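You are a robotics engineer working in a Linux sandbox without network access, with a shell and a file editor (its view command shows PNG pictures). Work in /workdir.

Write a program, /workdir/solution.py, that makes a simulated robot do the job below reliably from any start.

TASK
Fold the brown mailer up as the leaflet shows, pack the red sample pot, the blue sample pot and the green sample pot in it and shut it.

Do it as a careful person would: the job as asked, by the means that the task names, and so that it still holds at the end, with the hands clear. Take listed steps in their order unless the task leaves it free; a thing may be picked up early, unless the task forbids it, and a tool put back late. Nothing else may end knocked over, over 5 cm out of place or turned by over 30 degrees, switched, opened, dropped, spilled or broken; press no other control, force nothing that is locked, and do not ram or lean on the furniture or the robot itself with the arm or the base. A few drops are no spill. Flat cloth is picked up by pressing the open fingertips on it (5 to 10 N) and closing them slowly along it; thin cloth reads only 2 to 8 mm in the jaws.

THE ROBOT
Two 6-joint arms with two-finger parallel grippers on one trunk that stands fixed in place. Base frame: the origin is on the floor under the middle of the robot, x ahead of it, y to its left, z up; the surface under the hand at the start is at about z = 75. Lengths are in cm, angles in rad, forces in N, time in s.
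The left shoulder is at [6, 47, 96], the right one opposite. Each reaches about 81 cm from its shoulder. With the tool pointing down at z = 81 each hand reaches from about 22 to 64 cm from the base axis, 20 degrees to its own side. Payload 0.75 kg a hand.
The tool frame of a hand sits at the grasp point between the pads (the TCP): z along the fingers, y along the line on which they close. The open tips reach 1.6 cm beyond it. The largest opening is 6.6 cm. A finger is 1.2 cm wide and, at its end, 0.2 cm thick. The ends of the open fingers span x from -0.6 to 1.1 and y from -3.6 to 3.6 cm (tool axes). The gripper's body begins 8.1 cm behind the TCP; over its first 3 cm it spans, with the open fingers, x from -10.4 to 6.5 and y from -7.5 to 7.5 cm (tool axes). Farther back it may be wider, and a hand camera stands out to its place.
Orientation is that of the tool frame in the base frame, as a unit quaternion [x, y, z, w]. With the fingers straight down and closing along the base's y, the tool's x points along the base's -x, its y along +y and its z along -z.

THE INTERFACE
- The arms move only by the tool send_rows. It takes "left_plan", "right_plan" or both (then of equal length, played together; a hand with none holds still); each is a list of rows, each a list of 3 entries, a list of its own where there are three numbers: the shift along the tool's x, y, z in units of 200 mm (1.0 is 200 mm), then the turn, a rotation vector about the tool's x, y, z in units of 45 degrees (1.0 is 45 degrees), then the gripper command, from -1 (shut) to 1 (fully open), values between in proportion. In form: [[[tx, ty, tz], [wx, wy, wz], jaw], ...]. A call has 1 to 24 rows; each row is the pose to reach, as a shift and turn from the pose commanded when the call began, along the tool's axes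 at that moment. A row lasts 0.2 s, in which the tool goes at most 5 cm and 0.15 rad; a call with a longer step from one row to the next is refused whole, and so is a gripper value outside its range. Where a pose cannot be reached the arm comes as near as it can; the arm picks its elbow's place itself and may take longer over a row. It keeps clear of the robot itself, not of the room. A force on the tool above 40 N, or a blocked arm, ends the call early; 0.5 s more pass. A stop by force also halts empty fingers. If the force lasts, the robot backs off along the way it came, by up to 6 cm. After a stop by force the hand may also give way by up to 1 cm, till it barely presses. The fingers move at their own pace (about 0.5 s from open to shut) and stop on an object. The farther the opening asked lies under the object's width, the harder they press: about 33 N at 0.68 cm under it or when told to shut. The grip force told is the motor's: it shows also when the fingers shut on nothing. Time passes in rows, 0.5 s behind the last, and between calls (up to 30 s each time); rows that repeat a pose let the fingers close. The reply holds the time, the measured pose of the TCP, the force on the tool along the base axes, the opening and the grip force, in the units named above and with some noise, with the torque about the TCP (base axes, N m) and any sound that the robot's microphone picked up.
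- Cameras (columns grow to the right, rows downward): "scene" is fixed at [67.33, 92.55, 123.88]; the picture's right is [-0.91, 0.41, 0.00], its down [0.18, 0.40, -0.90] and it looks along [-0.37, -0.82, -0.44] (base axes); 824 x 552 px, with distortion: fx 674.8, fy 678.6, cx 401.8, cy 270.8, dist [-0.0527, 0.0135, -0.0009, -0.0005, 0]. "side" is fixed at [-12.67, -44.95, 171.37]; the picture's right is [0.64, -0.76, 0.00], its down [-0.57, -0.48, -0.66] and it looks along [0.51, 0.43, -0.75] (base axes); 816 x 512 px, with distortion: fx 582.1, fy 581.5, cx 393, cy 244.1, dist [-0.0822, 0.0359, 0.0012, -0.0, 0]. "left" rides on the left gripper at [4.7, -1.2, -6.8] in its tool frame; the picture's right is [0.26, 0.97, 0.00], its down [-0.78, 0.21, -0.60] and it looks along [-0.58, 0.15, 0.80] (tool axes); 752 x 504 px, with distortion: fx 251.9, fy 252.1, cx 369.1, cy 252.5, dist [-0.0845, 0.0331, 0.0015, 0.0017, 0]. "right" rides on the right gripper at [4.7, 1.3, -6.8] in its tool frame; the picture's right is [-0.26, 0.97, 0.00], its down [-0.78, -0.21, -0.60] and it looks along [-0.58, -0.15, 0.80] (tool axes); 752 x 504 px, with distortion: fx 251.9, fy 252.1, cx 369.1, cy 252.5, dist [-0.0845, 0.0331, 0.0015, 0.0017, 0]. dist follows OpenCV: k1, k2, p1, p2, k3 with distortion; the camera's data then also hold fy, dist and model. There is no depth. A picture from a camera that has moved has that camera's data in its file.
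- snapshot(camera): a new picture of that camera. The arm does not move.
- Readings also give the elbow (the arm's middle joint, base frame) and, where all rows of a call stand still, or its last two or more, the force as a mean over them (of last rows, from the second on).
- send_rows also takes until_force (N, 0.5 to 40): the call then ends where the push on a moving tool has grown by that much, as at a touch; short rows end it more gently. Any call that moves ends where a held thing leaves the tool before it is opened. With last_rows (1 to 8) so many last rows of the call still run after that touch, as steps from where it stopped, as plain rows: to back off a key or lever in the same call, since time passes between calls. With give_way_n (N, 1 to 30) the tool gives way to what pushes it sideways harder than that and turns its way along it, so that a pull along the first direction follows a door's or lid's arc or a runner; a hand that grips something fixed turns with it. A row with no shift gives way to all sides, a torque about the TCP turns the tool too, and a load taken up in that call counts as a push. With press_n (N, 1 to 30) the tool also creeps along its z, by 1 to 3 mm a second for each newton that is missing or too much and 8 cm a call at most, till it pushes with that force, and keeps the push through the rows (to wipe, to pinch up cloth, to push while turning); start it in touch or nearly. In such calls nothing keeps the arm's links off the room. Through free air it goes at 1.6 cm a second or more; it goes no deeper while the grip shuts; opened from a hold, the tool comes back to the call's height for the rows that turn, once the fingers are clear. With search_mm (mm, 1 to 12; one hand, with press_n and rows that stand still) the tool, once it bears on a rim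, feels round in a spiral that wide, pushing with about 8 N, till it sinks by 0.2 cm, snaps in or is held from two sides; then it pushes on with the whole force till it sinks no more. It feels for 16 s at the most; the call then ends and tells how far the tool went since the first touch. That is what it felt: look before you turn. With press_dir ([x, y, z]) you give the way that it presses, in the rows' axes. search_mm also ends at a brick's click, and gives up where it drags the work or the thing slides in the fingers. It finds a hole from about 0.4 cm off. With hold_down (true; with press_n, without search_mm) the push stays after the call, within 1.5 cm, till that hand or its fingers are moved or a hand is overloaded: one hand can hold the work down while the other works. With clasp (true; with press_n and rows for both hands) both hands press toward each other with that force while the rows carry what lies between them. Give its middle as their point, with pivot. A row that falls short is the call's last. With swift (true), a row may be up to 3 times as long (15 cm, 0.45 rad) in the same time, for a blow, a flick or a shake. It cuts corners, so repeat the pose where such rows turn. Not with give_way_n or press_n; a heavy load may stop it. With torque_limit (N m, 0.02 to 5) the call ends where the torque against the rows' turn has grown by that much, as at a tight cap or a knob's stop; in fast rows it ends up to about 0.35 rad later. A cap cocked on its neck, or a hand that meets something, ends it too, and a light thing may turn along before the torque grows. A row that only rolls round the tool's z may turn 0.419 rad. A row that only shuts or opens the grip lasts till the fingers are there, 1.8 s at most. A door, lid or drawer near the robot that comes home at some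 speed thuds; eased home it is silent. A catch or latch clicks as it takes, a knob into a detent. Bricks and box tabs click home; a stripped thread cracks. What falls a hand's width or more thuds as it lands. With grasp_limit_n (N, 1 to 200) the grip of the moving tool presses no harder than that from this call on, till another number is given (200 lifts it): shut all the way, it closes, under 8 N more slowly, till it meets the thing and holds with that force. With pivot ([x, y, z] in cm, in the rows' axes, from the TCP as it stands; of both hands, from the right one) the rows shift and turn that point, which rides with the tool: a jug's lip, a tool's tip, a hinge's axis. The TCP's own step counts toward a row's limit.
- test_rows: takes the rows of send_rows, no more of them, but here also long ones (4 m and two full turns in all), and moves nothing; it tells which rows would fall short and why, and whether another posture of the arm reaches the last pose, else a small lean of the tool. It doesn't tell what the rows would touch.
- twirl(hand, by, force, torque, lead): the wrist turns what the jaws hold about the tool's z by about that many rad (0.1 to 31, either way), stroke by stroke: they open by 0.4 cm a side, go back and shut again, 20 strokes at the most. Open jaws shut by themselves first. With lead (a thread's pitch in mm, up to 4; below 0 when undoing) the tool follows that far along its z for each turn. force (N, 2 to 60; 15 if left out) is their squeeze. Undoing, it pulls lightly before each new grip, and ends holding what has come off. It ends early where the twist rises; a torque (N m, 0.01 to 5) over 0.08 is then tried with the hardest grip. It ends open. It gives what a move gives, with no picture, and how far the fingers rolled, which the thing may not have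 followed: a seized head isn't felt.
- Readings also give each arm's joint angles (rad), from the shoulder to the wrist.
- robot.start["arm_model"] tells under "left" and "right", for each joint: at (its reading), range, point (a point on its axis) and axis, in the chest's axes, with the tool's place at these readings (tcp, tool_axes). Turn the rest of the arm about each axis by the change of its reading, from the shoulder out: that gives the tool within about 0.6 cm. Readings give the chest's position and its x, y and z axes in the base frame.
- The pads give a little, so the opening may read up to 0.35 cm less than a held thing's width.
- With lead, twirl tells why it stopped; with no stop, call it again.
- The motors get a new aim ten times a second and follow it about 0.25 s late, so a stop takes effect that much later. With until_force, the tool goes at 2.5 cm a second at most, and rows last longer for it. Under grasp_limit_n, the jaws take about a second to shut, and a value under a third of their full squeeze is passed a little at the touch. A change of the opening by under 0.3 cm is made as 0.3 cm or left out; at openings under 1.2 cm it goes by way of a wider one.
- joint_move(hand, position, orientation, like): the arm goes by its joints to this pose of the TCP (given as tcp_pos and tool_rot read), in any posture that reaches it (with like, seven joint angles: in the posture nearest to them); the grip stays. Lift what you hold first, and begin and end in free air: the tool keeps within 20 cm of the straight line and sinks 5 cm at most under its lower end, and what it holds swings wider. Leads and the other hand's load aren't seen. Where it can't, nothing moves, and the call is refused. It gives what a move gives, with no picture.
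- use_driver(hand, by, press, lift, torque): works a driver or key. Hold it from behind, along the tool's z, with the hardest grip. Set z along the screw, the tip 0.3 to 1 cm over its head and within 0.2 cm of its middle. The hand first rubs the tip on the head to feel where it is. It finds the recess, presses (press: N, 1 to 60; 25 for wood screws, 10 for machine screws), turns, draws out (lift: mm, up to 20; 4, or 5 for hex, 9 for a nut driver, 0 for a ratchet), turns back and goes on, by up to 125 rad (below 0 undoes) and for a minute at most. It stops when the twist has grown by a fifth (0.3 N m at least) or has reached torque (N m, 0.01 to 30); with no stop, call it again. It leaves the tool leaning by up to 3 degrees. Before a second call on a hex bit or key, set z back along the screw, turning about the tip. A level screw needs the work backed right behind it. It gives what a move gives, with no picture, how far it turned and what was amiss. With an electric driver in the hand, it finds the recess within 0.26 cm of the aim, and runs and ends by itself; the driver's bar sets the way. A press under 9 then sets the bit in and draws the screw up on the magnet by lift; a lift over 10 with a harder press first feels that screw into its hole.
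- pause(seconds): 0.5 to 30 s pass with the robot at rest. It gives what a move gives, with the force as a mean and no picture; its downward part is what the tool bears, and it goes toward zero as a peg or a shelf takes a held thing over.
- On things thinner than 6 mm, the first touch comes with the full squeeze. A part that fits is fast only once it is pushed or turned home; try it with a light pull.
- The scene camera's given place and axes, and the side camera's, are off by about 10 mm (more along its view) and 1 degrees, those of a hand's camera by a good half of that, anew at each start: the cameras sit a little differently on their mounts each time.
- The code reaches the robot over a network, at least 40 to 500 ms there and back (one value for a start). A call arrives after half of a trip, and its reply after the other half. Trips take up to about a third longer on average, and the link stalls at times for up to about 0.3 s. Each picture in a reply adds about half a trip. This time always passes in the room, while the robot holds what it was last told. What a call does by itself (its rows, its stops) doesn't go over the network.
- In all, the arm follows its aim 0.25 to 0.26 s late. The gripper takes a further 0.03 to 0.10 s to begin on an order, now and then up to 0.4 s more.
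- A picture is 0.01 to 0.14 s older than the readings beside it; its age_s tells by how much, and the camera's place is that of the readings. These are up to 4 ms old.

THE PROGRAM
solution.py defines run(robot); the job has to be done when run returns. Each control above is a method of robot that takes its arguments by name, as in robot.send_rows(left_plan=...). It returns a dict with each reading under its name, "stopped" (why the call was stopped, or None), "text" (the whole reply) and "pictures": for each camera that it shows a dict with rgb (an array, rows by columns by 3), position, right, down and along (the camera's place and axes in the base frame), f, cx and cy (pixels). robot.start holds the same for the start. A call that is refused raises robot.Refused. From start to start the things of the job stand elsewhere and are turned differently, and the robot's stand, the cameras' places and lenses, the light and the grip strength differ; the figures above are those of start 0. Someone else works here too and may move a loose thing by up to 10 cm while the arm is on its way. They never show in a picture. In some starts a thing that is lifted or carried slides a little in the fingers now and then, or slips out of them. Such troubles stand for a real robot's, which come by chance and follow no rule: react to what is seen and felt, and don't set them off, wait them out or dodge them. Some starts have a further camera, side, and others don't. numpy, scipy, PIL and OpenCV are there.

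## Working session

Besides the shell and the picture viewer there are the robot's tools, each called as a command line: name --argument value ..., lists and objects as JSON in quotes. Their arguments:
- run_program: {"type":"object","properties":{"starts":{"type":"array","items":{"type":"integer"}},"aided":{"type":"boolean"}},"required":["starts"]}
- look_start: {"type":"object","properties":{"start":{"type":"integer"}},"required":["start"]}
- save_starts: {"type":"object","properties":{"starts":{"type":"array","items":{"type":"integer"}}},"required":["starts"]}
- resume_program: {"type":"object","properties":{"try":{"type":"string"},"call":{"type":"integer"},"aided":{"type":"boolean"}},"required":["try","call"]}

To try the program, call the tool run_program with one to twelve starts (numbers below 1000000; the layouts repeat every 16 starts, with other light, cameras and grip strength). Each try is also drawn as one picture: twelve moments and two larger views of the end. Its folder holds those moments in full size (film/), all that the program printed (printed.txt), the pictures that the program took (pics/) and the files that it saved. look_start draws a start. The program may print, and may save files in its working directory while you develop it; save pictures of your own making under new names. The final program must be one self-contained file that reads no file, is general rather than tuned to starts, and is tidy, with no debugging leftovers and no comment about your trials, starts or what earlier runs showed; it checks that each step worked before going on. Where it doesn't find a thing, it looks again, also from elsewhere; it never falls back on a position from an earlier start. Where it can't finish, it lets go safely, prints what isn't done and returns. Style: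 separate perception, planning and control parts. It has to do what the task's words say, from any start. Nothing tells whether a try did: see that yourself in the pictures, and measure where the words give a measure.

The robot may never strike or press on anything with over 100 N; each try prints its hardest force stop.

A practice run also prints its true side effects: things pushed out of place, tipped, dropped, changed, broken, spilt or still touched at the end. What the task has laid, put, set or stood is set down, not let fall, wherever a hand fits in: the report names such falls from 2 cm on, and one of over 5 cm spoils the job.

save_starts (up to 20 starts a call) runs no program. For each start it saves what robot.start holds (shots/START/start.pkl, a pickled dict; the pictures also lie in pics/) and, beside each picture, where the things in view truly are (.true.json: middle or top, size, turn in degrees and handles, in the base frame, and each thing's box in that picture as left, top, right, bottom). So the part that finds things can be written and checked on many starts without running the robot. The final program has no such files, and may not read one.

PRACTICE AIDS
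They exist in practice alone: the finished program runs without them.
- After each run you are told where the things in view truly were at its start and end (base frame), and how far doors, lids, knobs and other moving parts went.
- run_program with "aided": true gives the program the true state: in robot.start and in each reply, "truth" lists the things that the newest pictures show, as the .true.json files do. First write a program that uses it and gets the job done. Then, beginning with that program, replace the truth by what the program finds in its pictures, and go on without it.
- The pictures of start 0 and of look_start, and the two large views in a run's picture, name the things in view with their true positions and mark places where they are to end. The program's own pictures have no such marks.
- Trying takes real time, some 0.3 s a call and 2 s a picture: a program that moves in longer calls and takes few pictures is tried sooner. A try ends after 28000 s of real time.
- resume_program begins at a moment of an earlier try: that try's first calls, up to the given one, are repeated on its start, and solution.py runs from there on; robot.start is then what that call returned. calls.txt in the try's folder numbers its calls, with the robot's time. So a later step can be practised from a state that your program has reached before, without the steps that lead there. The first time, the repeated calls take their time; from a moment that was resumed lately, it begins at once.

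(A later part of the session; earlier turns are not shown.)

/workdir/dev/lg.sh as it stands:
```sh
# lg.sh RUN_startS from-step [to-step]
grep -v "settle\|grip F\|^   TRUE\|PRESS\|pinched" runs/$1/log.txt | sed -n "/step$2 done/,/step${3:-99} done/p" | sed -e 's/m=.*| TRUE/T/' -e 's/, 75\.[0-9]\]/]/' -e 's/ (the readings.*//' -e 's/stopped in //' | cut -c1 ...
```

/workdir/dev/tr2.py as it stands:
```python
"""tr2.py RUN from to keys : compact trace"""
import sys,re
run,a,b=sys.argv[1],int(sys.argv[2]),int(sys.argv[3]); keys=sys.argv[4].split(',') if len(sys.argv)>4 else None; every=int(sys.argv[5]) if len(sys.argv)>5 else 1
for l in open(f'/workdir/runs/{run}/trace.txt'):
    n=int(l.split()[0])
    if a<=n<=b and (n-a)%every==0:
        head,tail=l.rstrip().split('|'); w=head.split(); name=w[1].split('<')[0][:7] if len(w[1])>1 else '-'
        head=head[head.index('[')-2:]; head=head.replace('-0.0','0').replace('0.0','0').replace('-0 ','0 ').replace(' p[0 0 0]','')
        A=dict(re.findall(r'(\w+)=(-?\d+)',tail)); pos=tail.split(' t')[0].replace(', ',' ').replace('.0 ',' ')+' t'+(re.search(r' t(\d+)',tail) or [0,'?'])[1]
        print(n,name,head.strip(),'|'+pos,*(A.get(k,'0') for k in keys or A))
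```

```bash
cd /workdir; python3 dev/tr2.py 076_start95 818 858 back,lid,tuck,lw,rw; echo;  python3 dev/tr2.py 076_start86 766 800 back,lid,tuck,lw,rw
```

```text
818 insist l [8.3 11.4 12.7] e[-0.1 0 0.1] w1.40 F0 f[6 -1 -4] | [38.3 16.7] 4.0 t0 90 4 73 0 0
819 insist l [7.4 11.7 12.6] e[-0.1 0 0.1] w1.40 F0 f[6 0 -4] | [38.3 16.7] 4.0 t0 90 4 73 0 0
820 insist l [6.4 11.8 12.7] e[0 -0.1 0.1] p[-1 0 1] w1.37 F0 f[7 -1 -4] | [38.3 16.7] 4.0 t0 90 4 73 8 0
821 insist l [5.6 11.6 12.7] e[0.2 -0.1 0.1] p[-1 0 1] w2.09 F0 f[6 5 -5] | [38.1 16.5] 6.0 t0 90 4 73 15 0
822 insist l [5.2 11.0 12.7] e[0.2 0.1 0] p[-1 -1 1] w2.81 F0 f[7 4 -5] | [38 16.4] 7.0 t0 90 4 73 20 0
823 insist l [4.9 10.3 12.8] e[0.1 0.2 0] p[-1 -1 1] w3.49 F0 f[6 6 -3] | [37.8 16.3] 8.0 t0 90 4 73 33 0
824 insist l [4.6 9.4 12.9] e[0.1 0.3 -0.2] p[-1 -2 1] w4.03 F0 f[6 4 -4] | [37.7 16.3] 8.0 t0 90 4 73 51 0
825 insist l [4.7 8.6 12.9] e[-0.2 0.2 -0.2] p[0 -2 0] w4.32 F0 f[6 4 -4] | [37.7 16.2] 8.0 t0 90 4 73 72 0
826 insist l [4.2 7.5 12.8] e[0.1 0.5 -0.1] p[0 -2 0] w4.64 F0 f[5 3 -4] | [38 16.4] 7.0 t0 90 4 73 101 0
827 insist l [4.4 6.6 12.8] e[0.1 0.4 -0.1] p[0 -2 0] w4.36 F0 f[-6 2 2] | [38.1 16.5] 6.0 t0 90 4 73 118 0
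828 insist l [4.5 6.2 12.7] e[0 0.1 0] p[0 -1 0] w3.49 F1 f[-6 3 2] | [38.2 16.5] 5.0 t0 90 4 73 130 0
829 insist l [4.8 5.8 12.7] e[0 0 0] w2.52 F0 f[-6 2 4] | [38.3 16.6] 4.0 t0 90 4 73 142 0
830 insist l [5.1 6.3 12.6] e[-0.3 -0.5 0.1] p[0 3 0] w0.90 F3 f[1 0 2] | [38.3 16.7] 4.0 t0 90 4 73 161 0
831 insist l [5.1 6.3 12.6] e[-0.3 -0.5 0.1] p[0 3 0] w0.90 F2 f[-5 -2 -1] | [38.3 16.7] 4.0 t0 90 4 73 161 0
832 insist l [5.1 6.3 12.6] e[-0.3 -0.5 0.1] p[-1 2 0] w0.90 F2 f[-4 0 -1] | [38.4 16.7] 4.0 t0 90 4 73 161 0
833 grip l [5.2 6.3 12.6] e[-0.3 -0.4 0.1] p[-1 2 0] w0.43 F18 f[-3 1 0] | [38.2 16.6] 5.0 t0 90 3 73 172 0
834 fold_wi l [4.9 6.3 12.6] e[0 -0.5 0.2] p[0 0 -8] w0.43 F19 f[4 -1 14] | [38.3 16.5] 6.0 t0 90 4 73 172 0
835 let_go r [5.4 -7.0 12.5] e[0 0 -0.2] w0.18 F29 f[2 2 -15] | [38.3 16.4] 6.0 t1 90 4 73 172 0
836 let_go r [5.8 -6.6 16.2] e[-0.4 -0.5 -3.9] w3.49 F0 f[0 0 -4] | [38.3 16.4] 6.0 t0 91 5 69 172 0
837 draw_ba r [6.0 -15.5 18.5] e[-0.6 -0.1 -3.4] w3.49 F0 f[7 6 -3] | [38.3 16.4] 6.0 t0 91 5 67 172 0
838 travel r [5.9 -15.5 18.4] e[-0.5 -0.1 -3.4] w1.40 F0 f[6 3 -4] | [38.3 16.4] 7.0 t0 91 5 67 172 0
841 reach r [8.8 -10.8 12.7] e[0.2 -0.1 0.1] w1.40 F0 f[-8 -6 2] | [38.3 16.4] 7.0 t0 91 5 67 172 0
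842 settle r [8.8 -10.7 12.8] e[0.1 -0.2 0] w1.40 F0 f[-7 -6 3] | [38.3 16.4] 7.0 t0 91 5 67 172 0
843 settle r [9.0 -11.0 12.7] e[0 0 0.1] w1.40 F0 f[-8 -5 2] | [38.3 16.3] 7.0 t0 91 5 67 172 0
844 insist r [8.3 -11.5 12.0] e[-0.1 0.1 0.7] w1.40 F0 f[8 7 -4] | [38.3 16.3] 7.0 t0 91 5 67 172 0
845 insist r [7.5 -11.8 12.4] e[-0.2 0.1 0.4] p[0 0 1] w1.40 F0 f[9 7 -4] | [38.3 16.3] 7.0 t0 91 5 67 172 2
846 insist r [6.4 -11.8 12.4] e[0 0.1 0.3] p[-1 -1 2] w1.37 F0 f[10 7 -5] | [38.2 16.4] 6.0 t0 91 6 67 172 12
847 insist r [5.4 -11.2 12.6] e[0.4 -0.3 0.2] p[-2 -1 2] w2.02 F0 f[10 5 -4] | [38.1 16.4] 6.0 t0 91 6 67 172 23
848 insist r [5.0 -10.8 12.8] e[0.3 -0.3 -0.1] p[-2 0 2] w2.81 F0 f[11 4 -5] | [37.6 16.7] 2.0 t0 91 5 67 172 20
849 insist r [4.8 -10.3 12.9] e[0.1 -0.2 -0.2] p[-2 0 2] w3.49 F0 f[4 -4 -2] | [37.2 16.9] 0.0 t0 91 5 67 172 18
850 insist r [4.5 -9.5 13.2] e[0 -0.2 -0.4] p[-2 0 2] w4.00 F0 f[-3 -10 0] | [36.7 17.2] -3.0 t0 91 4 67 172 16
851 insist r [4.6 -8.7 13.4] e[-0.4 -0.1 -0.7] p[-1 1 2] w4.46 F0 f[3 -6 2] | [36.6 17.3] -4.0 t0 91 4 67 172 16
852 insist r [4.5 -8.1 13.3] e[-0.5 0.2 -0.6] p[-1 1 1] w4.72 F0 f[-3 -14 5] | [36.3 17.5] -6.0 t0 91 5 67 172 16
853 insist r [4.4 -7.3 13.2] e[-0.4 0.2 -0.5] p[-1 1 0] w4.36 F0 f[-3 -15 6] | [36.1 17.6] -7.0 t0 91 5 67 172 14
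854 insist r [3.6 -6.1 12.9] e[0.4 -0.2 -0.2] p[-1 2 -1] w3.38 F0 f[-1 -13 4] | [35.8 17.9] -10.0 t0 91 4 67 172 12
855 insist r [3.6 -5.5 12.6] e[0.7 -0.3 0.1] p[-1 2 -1] w2.48 F0 f[-4 -10 3] | [35.8 17.9] -10.0 t0 91 4 67 172 12
856 insist r [4.9 -6.3 12.1] e[-0.6 0.5 0.7] p[0 -2 -1] w0.97 F0 f[-6 -7 3] | [36.5 17.2] -4.0 t0 91 4 67 172 8
857 insist r [4.7 -6.2 12.2] e[-0.4 0.3 0.5] p[-1 -1 0] w0.97 F0 f[-4 -5 1] | [36.6 17.2] -4.0 t0 91 4 67 172 9
858 grip r [4.5 -6.0 12.4] e[-0.2 0.1 0.4] p[-1 -1 0] w00 F22 f[-4 -4 1] | [36.5 17.2] -4.0 t0 91 4 67 172 8

766 insist r [8.3 -11.4 12.5] e[0 0 0.3] w1.40 F0 f[8 6 -4] | [36 18.2] 3.0 t0 91 5 73 172 0
767 insist r [7.5 -11.6 12.7] e[-0.1 -0.1 0.1] w1.40 F0 f[8 6 -4] | [36 18.2] 3.0 t0 91 5 73 172 0
768 insist r [6.4 -11.7 12.5] e[0.1 -0.1 0.3] p[-1 -1 1] w1.36 F0 f[9 6 -5] | [36 18.2] 3.0 t0 91 5 73 172 9
769 insist r [5.6 -11.4 12.5] e[0.3 -0.2 0.3] p[-2 -1 1] w2.00 F0 f[9 5 -4] | [36 18.2] 3.0 t0 91 5 73 172 23
770 insist r [5.4 -11.2 12.6] e[0.1 0 0.1] p[-2 -1 2] w2.86 F0 f[9 1 -4] | [35.7 18.3] 1.0 t0 91 5 73 172 25
771 insist r [4.7 -10.4 12.9] e[0.3 -0.2 -0.1] p[-2 0 2] w3.52 F0 f[1 -6 -2] | [35.4 18.5] 0.0 t0 91 5 73 172 43
772 insist r [4.3 -9.3 13.3] e[0.4 -0.4 -0.5] p[-1 1 2] w4.10 F0 f[-4 -10 0] | [35.2 18.6] -2.0 t0 91 5 73 172 71
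773 insist r [4.2 -8.7 13.1] e[0.3 -0.2 -0.4] p[-1 1 1] w4.38 F0 f[-6 -11 1] | [35.1 18.7] -2.0 t0 91 5 73 172 90
774 insist r [4.3 -7.7 13.3] e[0.1 -0.2 -0.6] p[0 1 0] w4.72 F0 f[-6 -10 3] | [35.1 18.7] -2.0 t0 91 4 73 172 119
775 insist r [3.8 -6.8 13.2] e[0.5 -0.4 -0.4] p[0 2 -1] w4.42 F0 f[-6 -9 3] | [35.1 18.6] -2.0 t0 91 4 73 172 131
776 insist r [4.1 -6.3 12.9] e[0.3 -0.2 -0.2] p[1 1 -1] w3.44 F1 f[-7 -9 3] | [35.2 18.6] -1.0 t0 91 4 73 172 147
777 insist r [4.4 -5.9 12.8] e[0.3 -0.1 -0.1] p[1 1 -1] w2.60 F1 f[-8 -9 4] | [35.3 18.5] -1.0 t0 91 4 73 172 161
778 insist r [5.5 -6.6 12.6] e[-0.7 0.6 0.2] p[1 -2 -2] w0.84 F2 f[-2 0 2] | [35.9 18.0] 5.0 t0 91 4 73 172 172
779 insist r [5.5 -6.6 12.6] e[-0.7 0.6 0.2] p[1 -1 -1] w0.84 F0 f[-4 -5 2] | [35.9 18.0] 5.0 t0 91 4 73 172 172
780 grip r [5.4 -6.6 12.6] e[-0.7 0.6 0.2] p[1 -1 -1] w0.56 F32 f[-6 -6 3] | [35.9 18.0] 5.0 t0 91 3 73 172 172
781 fold_wi r [5.3 -6.6 12.4] e[-0.6 0.6 0.3] p[0 0 -8] w0.52 F33 f[9 7 12] | [35.9 18.0] 5.0 t0 91 4 73 172 172
782 fold_fl r [5.3 -6.7 12.5] e[-0.5 0.6 0.2] p[0 0 -8] w0.52 F33 f[5 1 16] | [35.9 18.0] 5.0 t0 91 5 73 172 172
783 leave_f l [4.8 5.9 12.9] e[0.2 0 -0.1] w2.52 F0 f[3 0 -4] | [36.1 18.2] 2.0 t0 91 4 73 145 172
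784 leave_f l [4.5 7.7 12.9] e[0.1 0.2 -0.1] w4.72 F0 f[2 -1 -4] | [36.1 18.2] 2.0 t0 91 4 73 104 172
785 draw_ba l [4.6 12.6 14.5] e[0 0.1 -0.2] w4.72 F0 f[-1 0 -3] | [36.1 18.2] 2.0 t0 91 4 73 104 172
786 leave_f r [4.8 -6.1 12.6] e[0.1 0.1 0.1] w2.34 F0 f[0 1 -4] | [36 19.2] 2.0 t0 91 0 73 103 134
787 leave_f r [4.6 -7.9 12.5] e[0.1 -0.1 0.3] w4.64 F0 f[7 7 -4] | [36 19.2] 2.0 t0 91 0 73 103 104
788 draw_ba r [4.6 -12.5 14.1] e[0 -0.2 0.1] w4.64 F0 f[6 7 -4] | [36 19.2] 2.0 t0 91 0 73 103 104
789 travel r [4.6 -12.5 14.3] e[0 -0.2 0] w6.60 F0 f[5 6 -4] | [36 19.2] 2.0 t0 91 0 73 103 104
792 travel l [4.8 12.7 14.8] e[-0.2 0 -0.5] w6.60 F0 f[2 0 -2] | [36 19.2] 2.0 t0 91 0 73 103 104
795 view_fr l [-1.5 16.3 25.8] e[0.1 -0.1 -0.2] w6.60 F0 f[3 2 -0] | [36 19.2] 2.0 t0 91 0 73 103 104
797 - l [-1.2 15.9 25.8] e[0.2 0 -0.2] w6.60 F0 f[3 1 0] | [36 19.2] 2.0 t0 91 0 73 103 104
798 travel l [-1.2 15.9 25.8] e[0.2 0 -0.2] w6.60 F0 f[3 1 -1] | [36 19.2] 2.0 t0 91 0 73 103 104
```

```bash
cd /workdir; grep -E "^  \[(79[5-9]|8[0-3][0-9])\]" runs/076_start95/log.txt | cut -c1-260; for s in 80 82 86 89 90 92 93 94 95; do grep -A2 -E "^[0-9]+ let_go<fold_flaps r" runs/076_start$s/trace.txt | cut -c1-90 | head -3; done; grep -h "send_rows\|pause\|joint_move" runs/076*/log.txt | sed -e 's/^ *\[[0-9]*\] //' -e 's/[0-9.]\+/N/g' | cut -c1-200 | sort | uniq -c | sort -rn | head -20
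```

```text
  [797] grip F=29 r tip [ 5.7 -6.7 12.5] err [-0.  -0.1 -0. ] felt [-0. -1.  0.] w 0.18
  [806] grip F=29 l tip [ 5.3  5.7 20.8] err [0.2 0.1 0. ] felt [ 0.  0. -0.] w 0.18
  [830] send_rows stopped in row 1 (left hand): the held thing left the tool; the commanded pose is now the measured one []
  [833] grip F=18 l tip [ 5.2  6.3 12.6] err [-0.3 -0.4  0.1] felt [-0.  0.  0.] w 0.43
792 let_go<fold_flaps r [5.4 -7.0 12.4] e[0.0 0.1 -0.0] p[0 0 0] w0.19 F33 f[-4 -6 1] | [3
793 let_go<fold_flaps r [5.4 -6.8 12.6] e[0.0 -0.1 -0.3] p[0 0 0] w3.50 F0 f[-1 -4 -3] | [
794 draw_back<let_go r [5.5 -15.3 15.1] e[-0.1 -0.2 -0.1] p[0 0 0] w3.50 F0 f[7 7 -3] | [3
758 let_go<fold_flaps r [4.9 -7.1 12.2] e[0.1 0.0 0.2] p[0 0 0] w0.17 F31 f[-3 -2 -6] | [3
759 let_go<fold_flaps r [4.9 -6.8 12.8] e[0.1 -0.2 -0.5] p[0 0 0] w3.50 F0 f[-1 -2 -2] | [
760 draw_back<let_go r [5.1 -15.7 14.8] e[-0.0 0.1 0.2] p[0 0 0] w3.50 F0 f[6 5 -4] | [34.
756 let_go<fold_flaps r [5.5 -6.9 12.4] e[-0.0 0.1 -0.0] p[0 0 0] w0.18 F32 f[-6 -9 -3] | 
757 let_go<fold_flaps r [5.4 -6.6 12.8] e[-0.0 -0.2 -0.4] p[0 0 0] w3.48 F0 f[-4 -3 0] | [
758 draw_back<let_go r [5.5 -15.5 14.3] e[0.1 0.1 0.7] p[0 0 0] w3.48 F0 f[6 6 -5] | [36.0
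773 let_go<fold_flaps r [5.1 -6.9 12.0] e[-0.1 -0.0 -0.0] p[0 0 0] w0.17 F33 f[2 -2 -3] | 
774 let_go<fold_flaps r [5.0 -6.8 12.1] e[-0.0 -0.1 -0.2] p[0 0 0] w3.50 F0 f[-2 -2 -3] | 
775 draw_back<let_go r [4.9 -15.5 14.5] e[0.2 -0.0 0.2] p[0 0 0] w3.50 F0 f[6 6 -5] | [37.
725 let_go<fold_flaps r [5.1 -7.1 12.1] e[0.0 0.1 0.1] p[0 0 0] w0.18 F33 f[2 1 -5] | [36.
726 let_go<fold_flaps r [5.0 -7.0 12.3] e[0.1 -0.0 -0.1] p[0 0 0] w3.49 F0 f[3 3 -5] | [36
727 draw_back<let_go r [5.3 -15.4 15.1] e[-0.0 -0.2 -0.2] p[0 0 0] w3.49 F0 f[5 5 -4] | [3
749 let_go<fold_flaps r [5.1 -7.0 12.3] e[0.1 -0.0 -0.1] p[0 0 0] w0.18 F33 f[-2 -4 -5] | 
750 let_go<fold_flaps r [5.1 -7.0 12.4] e[0.1 -0.1 -0.2] p[0 0 0] w3.48 F0 f[-1 -0 -2] | [
751 draw_back<let_go r [5.1 -15.6 14.5] e[0.2 -0.1 0.4] p[0 0 0] w3.48 F0 f[6 5 -5] | [35.
872 let_go<fold_flaps r [4.9 -7.0 12.4] e[0.0 0.0 0.0] p[0 0 0] w0.18 F33 f[-0 2 -6] | [35
873 let_go<fold_flaps r [5.0 -7.0 12.7] e[-0.0 -0.0 -0.2] p[0 0 0] w3.49 F0 f[-1 1 -3] | [
874 draw_back<let_go r [4.9 -15.6 15.5] e[-0.0 0.0 -0.2] p[0 0 0] w3.49 F0 f[7 6 -4] | [35
1120 let_go<fold_flaps r [3.6 -7.3 11.7] e[0.0 0.0 0.1] p[0 0 0] w0.27 F24 f[6 7 0] | [37.
1121 let_go<fold_flaps r [3.6 -7.3 11.7] e[0.1 0.1 0.1] p[0 0 0] w3.59 F0 f[4 4 -4] | [37.
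1122 draw_back<let_go r [3.1 -16.0 14.5] e[-0.1 0.2 -0.1] p[0 0 0] w3.59 F0 f[6 6 -4] | [3
835 let_go<fold_flaps r [5.4 -7.0 12.5] e[-0.0 -0.0 -0.2] p[0 0 0] w0.18 F29 f[2 2 -15] | 
836 let_go<fold_flaps r [5.8 -6.6 16.2] e[-0.4 -0.5 -3.9] p[0 0 0] w3.49 F0 f[-0 -0 -4] | 
837 draw_back<let_go r [6.0 -15.5 18.5] e[-0.6 -0.1 -3.4] p[0 0 0] w3.49 F0 f[7 6 -3] | [3
     24 send_rows None ['heard: click, click']
      6 send_rows None ["left hand out of reach, approached as far as the arm can: row N (row N: the arm would meet the robot's body; short by N cm and N rad)"]
      5 send_rows stopped in row N (right hand): the held thing left the tool; the commanded pose is now the measured one []
      1 send_rows stopped in row N (left hand): the held thing left the tool; the commanded pose is now the measured one []
      1 send_rows stopped in row N (left hand): the force on the tool passed its limit at N N (the readings are from after the stop); the commanded pose is now the measured one []
```

```bash
cd /workdir; grep -H "left the tool\|passed its limit" runs/076*/log.txt | cut -c6-90; W=200 sh dev/lg.sh 076_start92 3 5 | head -20; python3 dev/tr2.py 076_start92 236 282 front,back,rbe,rfe,lo,lt | awk 'NR%2==1' | head -30
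```

```text
076_start82/log.txt:  [394] send_rows stopped in row 3 (right hand): the held thing l
076_start83/log.txt:  [266] send_rows stopped in row 1 (right hand): the held thing l
076_start86/log.txt:  [407] send_rows stopped in row 3 (right hand): the held thing l
076_start86/log.txt:  [408] send_rows stopped in row 1 (right hand): the held thing l
076_start93/log.txt:  [259] send_rows stopped in row 1 (right hand): the held thing l
076_start94/log.txt:  [319] send_rows stopped in row 2 (left hand): the force on the 
076_start95/log.txt:  [830] send_rows stopped in row 1 (left hand): the held thing le
== step3 done: call 195 t=445 cpu=11
  place [36.02 16.65 -3.5 ]
  [204] look#10 T [35.8, 16.6, 78.4] -4.0 tilt13 front=88 back=74 lbe=6 lfe=6 lo=3 lt=5 li=5 rbe=-19 rfe=-17
  [240] look#11 T [35.7, 16.9, 77.9] -4.0 tilt10 front=88 back=85 lbe=6 lfe=5 lo=3 lt=3 li=5 rbe=90 rfe=-17
== step4 done: call 241 t=518 cpu=2
  [269] look#12 T [35.7, 17.0, 77.6] -3.0 tilt9 front=86 back=85 lbe=5 lfe=5 lo=3 lt=3 li=5 rbe=90 rfe=95
  [274] look#13 T [35.6, 17.0, 78.6] -4.0 tilt13 front=86 back=84 lbe=5 lfe=5 lo=3 lt=5 li=5 rbe=90 rfe=95
  [279] look#14 T [35.7, 16.8, 78.6] -4.0 tilt13 front=86 back=84 lbe=5 lfe=5 lo=3 lt=5 li=5 rbe=90 rfe=95
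Trouble: the mailer does not follow the hand that holds it.
  !! [281] t=586 fold_ear>push_ear>check_hold
  [295] look#16 T [35.7, 17.1] -4.0 tilt0 front=89 back=84 lbe=5 lfe=5 rbe=90 rfe=95
== step5 done: call 300 t=616 cpu=3
236 travel r [5.6 -13.1 4.3] e[0 -0.1 0.8] w6.56 F0 f[6 8 -4] | [35.6 16.9] -4.0 t10 88 85 90 -17 3 5
241 - r [-5.5 -18.7 15.9] e[0 0 0.2] w6.56 F0 f[4 6 -2] | [35.7 16.9] -4.0 t10 88 85 90 -17 3 3
244 reach r [-9.4 -11.8 2.4] e[0.1 0.1 0.2] w1.44 F0 f[-3 -6 2] | [35.7 16.9] -3.0 t10 88 85 90 -12 3 3
246 settle r [-9.3 -11.7 2.5] e[0 0 0.1] w1.44 F0 f[-3 -6 2] | [35.7 16.9] -3.0 t10 88 85 90 -12 3 3
248 insist r [-7.6 -12.3 2.7] e[0 -0.1 0] p[0 -1 1] w1.42 F0 f[-3 -3 -1] | [35.7 16.9] -3.0 t10 88 85 90 4 3 3
250 insist r [-6.0 -12.3 2.8] e[-0.1 0 -0.1] p[0 -1 1] w2.00 F0 f[-5 -6 2] | [35.8 17.0] -3.0 t10 87 85 90 22 3 3
252 insist r [-5.0 -11.2 2.7] e[-0.2 0 0.1] w3.54 F0 f[-4 -7 3] | [35.8 17.1] -2.0 t10 87 85 90 51 3 3
254 insist r [-4.9 -9.4 2.7] e[0.2 -0.2 0] p[0 0 1] w4.42 F0 f[-3 -7 4] | [35.8 17.1] -2.0 t10 87 85 90 86 3 3
256 insist r [-4.8 -7.7 2.8] e[0.1 -0.1 -0.1] p[0 0 1] w4.42 F0 f[-3 -8 3] | [35.8 17.0] -3.0 t10 87 85 90 115 3 3
258 insist r [-4.9 -6.7 2.6] e[-0.1 0 0.1] p[0 -1 1] w2.56 F0 f[-3 -8 3] | [35.7 17.0] -3.0 t10 87 85 90 139 3 3
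260 insist r [-5.1 -6.5 2.7] e[0.2 -0.1 0] p[0 -3 1] w1.20 F2 f[-7 -7 4] | [35.9 17.2] -2.0 t10 87 85 90 160 3 3
262 leave_f r [-4.9 -6.6 2.4] e[-0.1 -0.1 0.3] w2.52 F0 f[4 4 -0] | [35.8 17.0] -3.0 t9 86 85 90 141 3 3
264 draw_ba r [-4.8 -13.0 4.5] e[0 -0.2 0.4] w4.72 F0 f[4 8 -4] | [35.7 17.0] -3.0 t9 86 85 90 95 3 3
268 view_fr r [-5.9 -18.5 15.4] e[0 0 0.3] w6.60 F0 f[0 1 -4] | [35.7 17.0] -3.0 t9 86 85 90 95 3 3
271 carry l [-6.4 1.3 4.6] e[0.2 -0.1 0] w0.18 F33 f[-4 2 4] | [35.5 17.0] -4.0 t13 86 84 90 95 3 5
275 carry l [-6.2 0.8 4.4] e[0 0 0] w0.18 F33 f[5 -1 -5] | [35.7 16.9] -4.0 t14 83 84 90 95 3 4
278 view_fr l [-6.1 1.0 3.7] e[0 0.1 0.1] w0.18 F33 f[-2 2 3] | [35.7 16.8] -4.0 t13 86 84 90 95 3 5
281 carry l [-6.3 1.4 3.8] e[0.1 0 0] w0.18 F33 f[-3 2 3] | [35.6 17.1] -4.0 t12 86 84 90 95 3 5
```

```bash
cd /workdir; grep -E "look#1[0-6] " runs/076_start92/log.txt | cut -c1-135; echo; sed -n '/step3 done/,/step6 done/p' runs/076_start94/log.txt | grep -v "settle\|^   TRUE" | cut -c1-250
```

```text
  [204] look#10 m=0.99 e=247 [35.9 16.1 -4.9] z78.2 tilt [ -2.5 -13.4] front=89 back=76 lbe=8 lfe=6 lt=12 rbe=-19 rfe=-17 | TRUE [35.8,
  [240] look#11 m=1.00 e=262 [35.8 16.5 -4. ] z77.6 tilt [ -2.6 -10.2] front=89 back=87 lbe=8 lfe=6 lt=12 rbe=92 rfe=-17 | TRUE [35.7, 
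  [269] look#12 m=1.00 e=247 [35.7 16.5 -4.5] z77.4 tilt [-5.4 -9.5] front=89 back=87 lbe=8 lfe=6 lt=12 rbe=92 rfe=92 | TRUE [35.7, 17.
  [274] look#13 m=1.00 e=265 [35.7 16.5 -5.2] z78.3 tilt [ -4.7 -13.3] front=89 back=87 lbe=8 lfe=6 lt=12 rbe=92 rfe=92 | TRUE [35.6, 1
  [279] look#14 m=1.00 e=263 [35.7 16.3 -5.3] z78.2 tilt [ -4.  -13.2] front=89 back=87 lbe=8 lfe=6 lt=12 rbe=92 rfe=92 | TRUE [35.7, 1
  [295] look#16 m=1.00 e=231 [35.9 17.2 -3.4] z75.1 tilt [-0.  -0.1] front=90 back=84 lbe=8 lfe=6 lt=12 rbe=92 rfe=92 | TRUE [35.7, 17.

== step3 done: call 216 t=428 cpu=8
  place [36.02 16.65 -3.5 ]
  [220] grip F=24 l tip [-5.8  0.8  3.4] err [-0.1 -0.   0.1] felt [-1.  0.  0.] w 0.2
  [226] look#11 m=0.99 e=224 [35.9 16.4 -4.5] z78.2 tilt [ -1.9 -12.3] front=87 back=75 lbe=6 lfe=5 lt=12 rbe=-18 rfe=-15 | TRUE [35.8, 16.5, 78.3] -4.0 tilt12 front=88 back=74 lbe=6 lfe=6 lo=3 lt=5 li=4 rbe=-17 rfe=-16
  [251] pinched F=1.6 r tip [ 5.7 -6.8  2.6] err [-0.5  0.3  0.2] felt [-1. -1.  0.] w 1.13
  [259] look#12 m=1.00 e=276 [36.3 17.  -4. ] z77.8 tilt [-2.9 -9.3] front=87 back=88 lbe=6 lfe=5 lt=12 rbe=94 rfe=-15 | TRUE [35.9, 16.8, 77.8] -4.0 tilt10 front=87 back=87 lbe=6 lfe=5 lo=3 lt=4 li=4 rbe=94 rfe=-16 ro=-2
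  [264] look#13 m=1.00 e=251 [36.  16.3 -4.6] z78.6 tilt [  0.6 -13.5] front=89 back=85 lbe=6 lfe=5 lt=12 rbe=94 rfe=-15 | TRUE [35.6, 16.4, 78.7] -5.0 tilt14 front=87 back=86 lbe=6 lfe=5 lo=3 lt=6 li=4 rbe=94 rfe=-16 ro=-2
== step4 done: call 265 t=496 cpu=2
  [287] pinched F=2.6 r tip [-4.7 -6.6  2.5] err [ 0.1 -0.1  0.2] felt [ 1.  3. -5.] w 1.29
  [295] look#14 m=1.00 e=250 [35.7 16.5 -4.4] z78.5 tilt [ -4.1 -11.9] front=88 back=88 lbe=6 lfe=5 lt=12 rbe=94 rfe=92 | TRUE [35.7, 16.5, 78.4] -4.0 tilt12 front=87 back=86 lbe=6 lfe=5 lo=3 lt=5 li=4 rbe=94 rfe=94 ro=-2
  [302] look#15 m=1.00 e=248 [35.6 16.5 -4.8] z78.7 tilt [ -4.  -12.5] front=86 back=90 lbe=6 lfe=5 lt=12 rbe=94 rfe=92 | TRUE [35.6, 16.5, 78.4] -4.0 tilt13 front=89 back=86 lbe=6 lfe=5 lo=3 lt=6 li=4 rbe=94 rfe=94 ro=-2
  [307] look#16 m=1.00 e=237 [35.8 16.8 -4.8] z78.2 tilt [ -4.2 -10.2] front=85 back=90 lbe=6 lfe=5 lt=12 rbe=94 rfe=92 | TRUE [35.8, 16.6, 77.8] -4.0 tilt11 front=89 back=86 lbe=6 lfe=5 lo=3 lt=5 li=4 rbe=94 rfe=94 ro=-2
Trouble: the mailer does not follow the hand that holds it.
  !! [309] t=562 fold_ear>push_ear>check_hold
  [319] send_rows stopped in row 2 (left hand): the force on the tool passed its limit at 40 N (the readings are from after the stop); the commanded pose is now the measured one []
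  [331] look#18 m=1.00 e=349 [36.5 16.4 -2.9] z75.1 tilt [-0.  -0.2] front=85 back=85 lbe=6 lfe=5 lt=12 rbe=94 rfe=92 | TRUE [36.3, 16.4, 75.1] -4.0 tilt0 front=89 back=85 lbe=6 lfe=5 rbe=93 rfe=94
== step5 done: call 336 t=600 cpu=3
  place [36.57 16.78 -2.95]
  [342] grip F=24 l tip [-5.8  0.7  3.6] err [-0.1  0.1 -0.1] felt [-0.  1.  2.] w 0.2
  [347] look#19 m=0.99 e=242 [36.5 16.7 -4.3] z78.2 tilt [ -0.3 -12.6] front=85 back=85 lbe=6 lfe=5 lt=12 rbe=94 rfe=92 | TRUE [36.3, 16.7, 78.4] -5.0 tilt13 front=89 back=84 lbe=6 lfe=4 lo=2 lt=5 rbe=93 rfe=94
  [363] look#20 m=1.00 e=263 [36.4 16.7 -3.7] z77.8 tilt [ -0.7 -12. ] front=86 back=85 lbe=6 lfe=5 lt=12 rbe=94 rfe=92 ro=52 rt=31 ri=2 | TRUE [36.4, 16.9, 78.1] -4.0 tilt12 front=89 back=84 lbe=5 lfe=4 lo=2 lt=5 rbe=93 rfe=94 ro=52 rt=32 ri=2
  place [34.02 15.14 10.  ]
  [373] grip F=24 l tip [-5.9  3.9  3.6] err [-0.   0.1 -0.1] felt [-1.  3.  3.] w 0.2
  [378] look#21 m=0.99 e=290 [34.  15.   9.7] z76.4 tilt [-0.7  8.8] front=86 back=83 lbe=6 lfe=5 rbe=94 rfe=92 ro=49 rt=33 ri=2 | TRUE [33.9, 14.9, 76.5] 9.0 tilt9 front=89 back=82 lbe=5 lfe=5 rbe=93 rfe=94 ro=51 rt=32 ri=2
  [433] look#22 m=1.00 e=280 [34.  14.7  8.7] z76.2 tilt [-3.5  4.6] front=84 back=91 lbe=6 lfe=5 rbe=94 rfe=92 ro=52 rt=66 ri=38 | TRUE [33.6, 14.7, 76.1] 9.0 tilt5 front=88 back=89 lbe=5 lfe=5 rbe=89 rfe=88 ro=52 rt=58 ri=48
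  place [34.   14.6   8.73]
  [444] grip F=24 l tip [-5.9  4.   3.5] err [0. 0. 0.] felt [-1.  3.  8.] w 0.2
  [449] look#23 m=0.99 e=243 [33.9 14.   8.5] z76.7 tilt [-2.8  8.4] front=84 back=87 lbe=6 lfe=5 rbe=94 rfe=92 ro=53 rt=67 ri=39 | TRUE [33.9, 14.2, 76.6] 8.0 tilt9 front=89 back=84 lbe=5 lfe=5 rbe=89 rfe=88 ro=52 rt=58 ri=48
  [482] send_rows None ['heard: click, click']
  [491] look#24 m=1.00 e=262 [34.  14.   7.7] z76.4 tilt [-1.9  7.1] front=85 back=91 lbe=6 lfe=5 rbe=94 rfe=92 ro=90 rt=90 ri=90 | TRUE [33.6, 14.2, 76.4] 8.0 tilt7 front=89 back=88 lbe=5 lfe=5 rbe=90 rfe=90 ro=90 rt=80 ri=99
== step6 done: call 492 t=851 cpu=5
```

```bash
cd /workdir; python3 dev/tr2.py 076_start94 295 324 front,back,lo,lt; echo; python3 dev/tr2.py 076_start94 402 432 front,back,rbe,rfe,ro,rt,ri 2
```

```text
296 carry l [-6.0 0.9 3.9] e[-0.2 -0.1 0] w0.20 F24 f[1 -1 3] | [35.9 16.5] -4.0 t14 86 86 3 5
297 settle l [-6.0 0.9 3.8] e[-0.2 -0.1 0] w0.20 F24 f[1 0 2] | [35.9 16.5] -4.0 t14 86 86 3 5
298 settle l [-6.1 0.9 3.7] e[-0.1 0 0.1] w0.20 F24 f[2 0 1] | [35.7 16.4] -4.0 t14 86 86 3 5
299 carry l [-6.2 0.9 3.0] e[0.1 0 0] w0.20 F25 f[-4 2 4] | [35.6 16.5] -4.0 t13 89 86 3 6
301 view_fr l [-6.3 0.8 3.2] e[0.1 0.1 0.1] w0.20 F24 f[-2 2 3] | [35.6 16.5] -4.0 t13 89 86 3 6
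303 carry l [-6.0 0.8 3.2] e[0.1 0 0] w0.20 F24 f[2 0 3] | [35.8 16.5] -4.0 t13 88 86 3 5
304 carry l [-6.0 1.0 2.3] e[0.1 0.1 0.1] w0.20 F24 f[-3 0 4] | [35.7 16.6] -5.0 t11 89 86 3 5
306 view_fr l [-6.1 0.8 2.7] e[0.1 0.1 0.1] w0.20 F24 f[-2 2 4] | [35.8 16.6] -4.0 t11 89 86 3 5
308 carry l [-6.0 0.5 3.5] e[0 0.1 -0.1] w0.20 F24 f[3 0 0] | [36 16.3] -4.0 t13 88 86 3 5
309 carry l [-6.0 0.6 2.7] e[0 0.1 0] w0.20 F24 f[-3 1 6] | [35.8 16.4] -5.0 t11 89 86 3 5
311 carry l [-6.0 0.7 0.3] e[0 0.2 -0.2] w0.20 F24 f[-2 3 -1] | [35.9 16.5] -4.0 t1 89 85 0 0
312 settle l [-6.0 0.6 0.3] e[0 0.2 -0.2] w0.20 F24 f[-2 3 -1] | [35.9 16.5] -4.0 t1 89 85 0 0
313 settle l [-6.0 0.7 0.1] e[-0.1 0.2 -0.1] w0.20 F24 f[-5 4 12] | [35.9 16.5] -4.0 t0 89 85 0 0
314 settle l [-6.0 0.7 0.1] e[-0.1 0.2 -0.1] w0.20 F24 f[2 -2 12] | [36 16.4] -4.0 t0 89 85 0 0
315 settle l [-6.0 0.7 0.1] e[-0.1 0.2 -0.1] w0.20 F24 f[2 -6 12] | [36 16.5] -4.0 t0 89 85 0 0
316 carry l [-5.9 0.7 0.2] e[-0.1 0.4 -0.9] w0.20 F24 f[-9 8 25] | [36 16.4] -4.0 t0 90 85 0 0
317 settle l [-5.9 0.6 0.1] e[-0.1 0.4 -0.8] w0.20 F25 f[-10 7 24] | [36 16.4] -4.0 t0 90 85 0 0
318 settle l [-5.6 0.6 0.1] e[-0.4 0.5 -0.8] w0.23 F24 f[-10 9 34] | [36.1 16.3] -4.0 t0 92 85 0 0
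319 settle l [-5.7 0.6 0.1] e[-0.3 0.5 -0.8] w0.20 F24 f[-4 -1 2] | [36.2 16.3] -4.0 t0 90 85 0 0
320 let_go l [-5.5 0.5 0] e[-0.2 0 0] w0.20 F24 f[-9 5 23] | [36.3 16.4] -4.0 t0 90 85 0 0
321 let_go l [-5.6 0.5 0] e[0 0 0] w3.51 F0 f[-2 1 1] | [36.3 16.4] -4.0 t0 89 85 0 0
322 draw_ba l [-5.7 4.8 4.1] e[-0.1 -0.7 0.8] w3.51 F0 f[4 -3 -5] | [36.3 16.4] -4.0 t0 89 85 0 0
323 travel l [-5.6 5.6 6.4] e[-0.1 -0.5 0.9] w6.59 F0 f[-1 0 0] | [36.3 16.4] -4.0 t0 89 85 0 0

402 insist r [0.3 -7.3 9.4] e[0.3 -0.2 0] p[0 1 -1] w5.34 F0 f[-5 -11 2] | [33.8 14.9] 10.0 t7 90 90 93 94 90 54 7
404 insist r [0.3 -7.0 8.3] e[0.3 -0.3 -0.1] p[1 1 -1] w5.93 F1 f[-5 -10 2] | [33.8 14.9] 10.0 t7 90 90 93 94 90 65 10
408 insist r [0.6 -7.3 4.3] e[-0.1 0.1 0.1] p[1 0 -2] w5.54 F0 f[-6 -9 4] | [33.8 14.9] 10.0 t7 89 90 93 92 88 98 22
410 insist r [0.9 -7.7 3.4] e[-0.4 0.4 0] p[1 -1 -2] w4.64 F1 f[-1 3 4] | [33.8 14.9] 9.0 t7 89 90 92 92 89 98 37
414 insist r [1.0 -8.3 2.3] e[-0.4 0 -0.4] w2.38 F6 f[7 9 2] | [33.7 14.8] 9.0 t7 90 90 90 90 89 98 63
418 seat_ta r [1.1 -8.3 2.6] e[-0.2 -0.2 -0.2] w2.77 F0 f[-1 0 2] | [33.7 14.8] 9.0 t6 89 90 89 89 88 84 74
420 seat_ta r [1.1 -8.2 2.6] e[-0.2 -0.3 -0.2] w2.81 F1 f[0 -1 3] | [33.7 14.9] 9.0 t6 88 90 89 89 88 82 75
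422 seat_ta r [1.0 -8.3 2.6] e[-0.1 -0.2 -0.2] w2.85 F0 f[0 0 2] | [33.7 14.8] 9.0 t5 88 89 89 89 89 84 75
424 squeeze r [1.4 -8.4 2.8] e[-0.5 -0.1 -0.3] p[0 0 2] w1.83 F10 f[2 3 -4] | [33.8 15.0] 10.0 t5 88 89 90 89 89 83 85
426 squeeze r [1.2 -8.5 2.6] e[0.2 0.1 0.2] p[0 0 -3] w3.00 F0 f[-2 -5 2] | [33.7 14.9] 9.0 t5 88 89 89 89 89 82 78
428 let_go r [1.2 -8.5 2.7] e[0 -0.1 -0.2] w6.32 F0 f[1 3 -2] | [33.7 14.8] 9.0 t5 88 89 89 89 87 78 65
430 travel r [-1.1 -8.9 7.6] e[0.2 0.3 0.6] w6.59 F0 f[6 11 -2] | [33.6 14.7] 9.0 t5 88 89 89 88 52 58 48
432 view_fr r [-6.2 -11.6 27.3] e[0 0 0.1] w6.59 F0 f[4 8 2] | [33.6 14.7] 9.0 t5 88 89 89 88 52 58 48
```

```bash
cd /workdir; for s in 80 81 82 83 86 88 89 90 92 93 94 95; do echo "== $s F=$(grep -m1 -o 'grip F=[0-9]*' runs/076_start$s/log.txt) $(grep -E '^[0-9]+ (seat_tabs|squeeze<seat)' runs/076_start$s/trace.txt | awk '{n=$1; if(n-p>8) printf " |%s %s", n,$3; p=n; for(i=1;i<=NF;i++) if($i ~ /^w[0-9]/) printf " %s", substr($i,2,3)}')"; done; python3 dev/tr2.py 076_start94 405 424 front,back,rbe,rfe,ro,rt,ri;  python3 dev/tr2.py 076_start94 470 483 front,back,rbe,rfe,ro,rt,ri
```

```text
== 80 F=grip F=33  |436 r 0.9 0.9 0.9 0.9 0.9 3.0 |601 l 0.8 0.8 0.8 0.8 0.8 2.9
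== 81 F=grip F=24  |427 r 1.6 2.6 0.9 0.9 0.9 0.9 0.9 3.0 |589 l 1.8 2.8 1.4 2.3 1.4 2.4 1.3 1.3 1.3 3.0 |653 l 0.8 0.8 0.8 0.9 0.9 3.0
== 82 F=grip F=31  |398 r 0.8 0.9 0.8 0.9 0.9 3.0 |574 l 0.8 0.8 0.8 0.8 0.8 2.9
== 83 F=grip F=34  |391 r 0.8 0.9 0.8 0.9 0.9 3.0 |564 l 0.8 0.8 0.8 0.8 0.8 0.8 2.9
== 86 F=grip F=33  |412 r 0.8 0.9 0.9 0.9 0.9 3.0 |571 l 0.8 0.8 0.8 0.8 0.8 0.8 0.8 2.9
== 88 F=grip F=33  |389 r 0.8 0.8 0.8 0.8 0.9 0.9 3.0 |554 l 0.8 0.8 0.8 0.8 0.8 0.8 0.8 2.9 |606 l 0.8 0.8 0.8 2.9
== 89 F=grip F=33  |409 r 0.8 0.9 0.9 0.9 3.0 |583 l 0.8 0.9 0.8 0.9 0.9 3.0
== 90 F=grip F=33  |388 r 0.8 0.9 0.9 0.9 0.9 3.0 |559 l 0.8 0.8 0.8 0.8 0.8 0.8 0.8 2.9
== 92 F=grip F=34  |375 r 0.8 0.9 0.9 3.0 |532 l 0.8 0.8 0.8 0.8 0.8 0.8 2.9
== 93 F=grip F=33  |385 r 0.8 0.9 0.9 0.9 0.9 3.0 |549 l 0.8 0.8 0.8 0.8 0.8 2.9
== 94 F=grip F=25  |417 r 1.7 2.7 1.7 2.8 1.8 2.8 1.7 1.8 1.7 3.0 |477 r 1.3 2.3 0.9 0.9 0.9 0.9 0.9 3.0 |645 l 1.9 3.0 1.8 2.8 1.8 2.8 1.7 1.8 1.7 3.0 |709 l 1.2 2.3 1.4 2.4 1.4 2.5 1.5 1.5 1.5 3.0 |782 l 0.8 0.9 0.9 0.9 0.9 3.0
== 95 F=grip F=28  |400 r 0.9 0.9 0.8 0.8 0.8 0.8 0.8 2.9 |436 r 0.8 0.9 0.9 2.9 |596 l 0.8 0.8 0.9 0.9 0.9 2.9
405 insist r [0.4 -6.8 7.0] e[0.1 -0.2 -0.1] p[1 1 -2] w6.24 F0 f[-3 -5 3] | [33.8 14.9] 10.0 t7 89 90 93 94 90 78 10
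407 insist r [0.5 -7.0 5.5] e[0.1 -0.1 0.1] p[1 0 -3] w6.24 F0 f[-4 -8 2] | [33.8 14.9] 10.0 t7 89 90 93 94 90 95 10
408 insist r [0.6 -7.3 4.3] e[-0.1 0.1 0.1] p[1 0 -2] w5.54 F0 f[-6 -9 4] | [33.8 14.9] 10.0 t7 89 90 93 92 88 98 22
410 insist r [0.9 -7.7 3.4] e[-0.4 0.4 0] p[1 -1 -2] w4.64 F1 f[-1 3 4] | [33.8 14.9] 9.0 t7 89 90 92 92 89 98 37
411 insist r [1.0 -8.1 2.9] e[-0.5 0.3 -0.4] p[0 -1 -1] w3.55 F0 f[1 4 5] | [33.8 14.9] 9.0 t7 89 90 91 91 89 98 50
413 roll_st r [1.1 -8.4 2.5] e[-0.6 0.6 -0.1] p[0 -1 -1] w3.55 F0 f[-1 0 4] | [33.8 14.9] 9.0 t7 89 90 90 90 89 98 56
414 insist r [1.0 -8.3 2.3] e[-0.4 0 -0.4] w2.38 F6 f[7 9 2] | [33.7 14.8] 9.0 t7 90 90 90 90 89 98 63
415 insist r [0.9 -8.5 2.4] e[-0.3 -0.5 -0.8] p[0 0 -1] w2.03 F21 f[7 11 4] | [33.7 14.8] 9.0 t7 90 90 90 90 89 89 75
417 seat_ta r [1.3 -8.4 2.8] e[-0.4 -0.1 -0.4] p[0 0 2] w1.76 F23 f[-3 -8 -2] | [33.9 15.0] 10.0 t6 90 90 90 90 89 82 86
418 seat_ta r [1.1 -8.3 2.6] e[-0.2 -0.2 -0.2] w2.77 F0 f[-1 0 2] | [33.7 14.8] 9.0 t6 89 90 89 89 88 84 74
419 seat_ta r [1.4 -8.4 2.7] e[-0.5 -0.1 -0.3] p[0 0 2] w1.79 F24 f[0 -3 -2] | [33.8 15.0] 10.0 t5 89 90 90 90 89 83 84
420 seat_ta r [1.1 -8.2 2.6] e[-0.2 -0.3 -0.2] w2.81 F1 f[0 -1 3] | [33.7 14.9] 9.0 t6 88 90 89 89 88 82 75
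421 seat_ta r [1.4 -8.4 2.7] e[-0.6 -0.1 -0.3] p[0 0 2] w1.83 F24 f[3 4 -3] | [33.8 15.0] 10.0 t5 88 89 90 89 89 84 82
422 seat_ta r [1.0 -8.3 2.6] e[-0.1 -0.2 -0.2] w2.85 F0 f[0 0 2] | [33.7 14.8] 9.0 t5 88 89 89 89 89 84 75
423 seat_ta r [1.3 -8.4 2.6] e[-0.4 -0.1 -0.2] p[0 0 2] w1.79 F24 f[3 6 -3] | [33.8 15.0] 10.0 t5 88 89 90 89 89 83 84
424 squeeze r [1.4 -8.4 2.8] e[-0.5 -0.1 -0.3] p[0 0 2] w1.83 F10 f[2 3 -4] | [33.8 15.0] 10.0 t5 88 89 90 89 89 83 85
470 insist r [0.9 -7.8 4.0] e[-0.3 0.2 -0.2] p[1 -1 -2] w4.13 F1 f[0 4 4] | [33.8 14.3] 9.0 t8 89 85 89 89 86 65 73
472 insist r [1.0 -8.2 3.1] e[-0.4 0.2 -0.1] p[0 -1 -1] w3.20 F0 f[0 3 4] | [33.8 14.3] 8.0 t8 89 85 89 89 88 73 80
473 roll_st r [1.0 -8.4 3.0] e[-0.5 0.4 0.1] p[0 -1 -1] w3.16 F1 f[-1 1 3] | [33.8 14.3] 8.0 t8 89 85 89 89 88 80 79
474 insist r [1.0 -8.3 2.7] e[-0.4 -0.2 -0.1] w2.15 F0 f[6 11 -1] | [33.7 14.2] 8.0 t8 89 85 89 90 89 84 79
476 insist r [0.8 -8.6 2.7] e[-0.2 -0.4 -0.4] p[-1 -1 0] w1.52 F22 f[3 8 1] | [33.6 14.1] 8.0 t8 90 85 89 90 89 78 92
477 seat_ta r [1.1 -8.4 3.0] e[-0.3 -0.2 -0.3] p[0 0 2] w1.33 F18 f[1 2 -3] | [33.8 14.3] 9.0 t7 90 85 89 90 89 74 98
478 seat_ta r [0.9 -8.6 2.8] e[-0.2 0 0] w2.34 F0 f[-2 -4 1] | [33.7 14.2] 8.0 t7 90 85 89 90 89 74 99
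479 seat_ta r [1.1 -8.6 2.9] e[-0.4 0 -0.2] p[0 0 2] w0.94 F24 f[-2 -3 -4] | [33.8 14.3] 9.0 t7 89 85 90 90 90 69 110
480 squeeze r [1.2 -8.5 3.0] e[-0.4 -0.1 -0.3] p[0 0 2] w0.90 F10 f[0 -1 -5] | [33.9 14.3] 9.0 t7 89 85 90 90 90 70 110
481 seat_ta r [0.9 -8.7 2.7] e[0.2 0.2 0.3] p[0 -1 -8] w0.90 F10 f[4 6 11] | [33.7 14.2] 8.0 t8 89 85 90 90 90 74 106
482 seat_ta r [0.8 -8.9 2.6] e[0.2 0.2 0.1] p[1 -2 -12] w0.90 F10 f[3 6 15] | [33.6 14.1] 7.0 t8 89 87 90 90 90 80 100
483 seat_ta r [0.6 -8.8 2.6] e[0.1 -0.1 0] p[0 0 -3] w0.90 F10 f[-3 -4 -2] | [33.6 14.1] 7.0 t8 89 88 90 90 90 80 100
```

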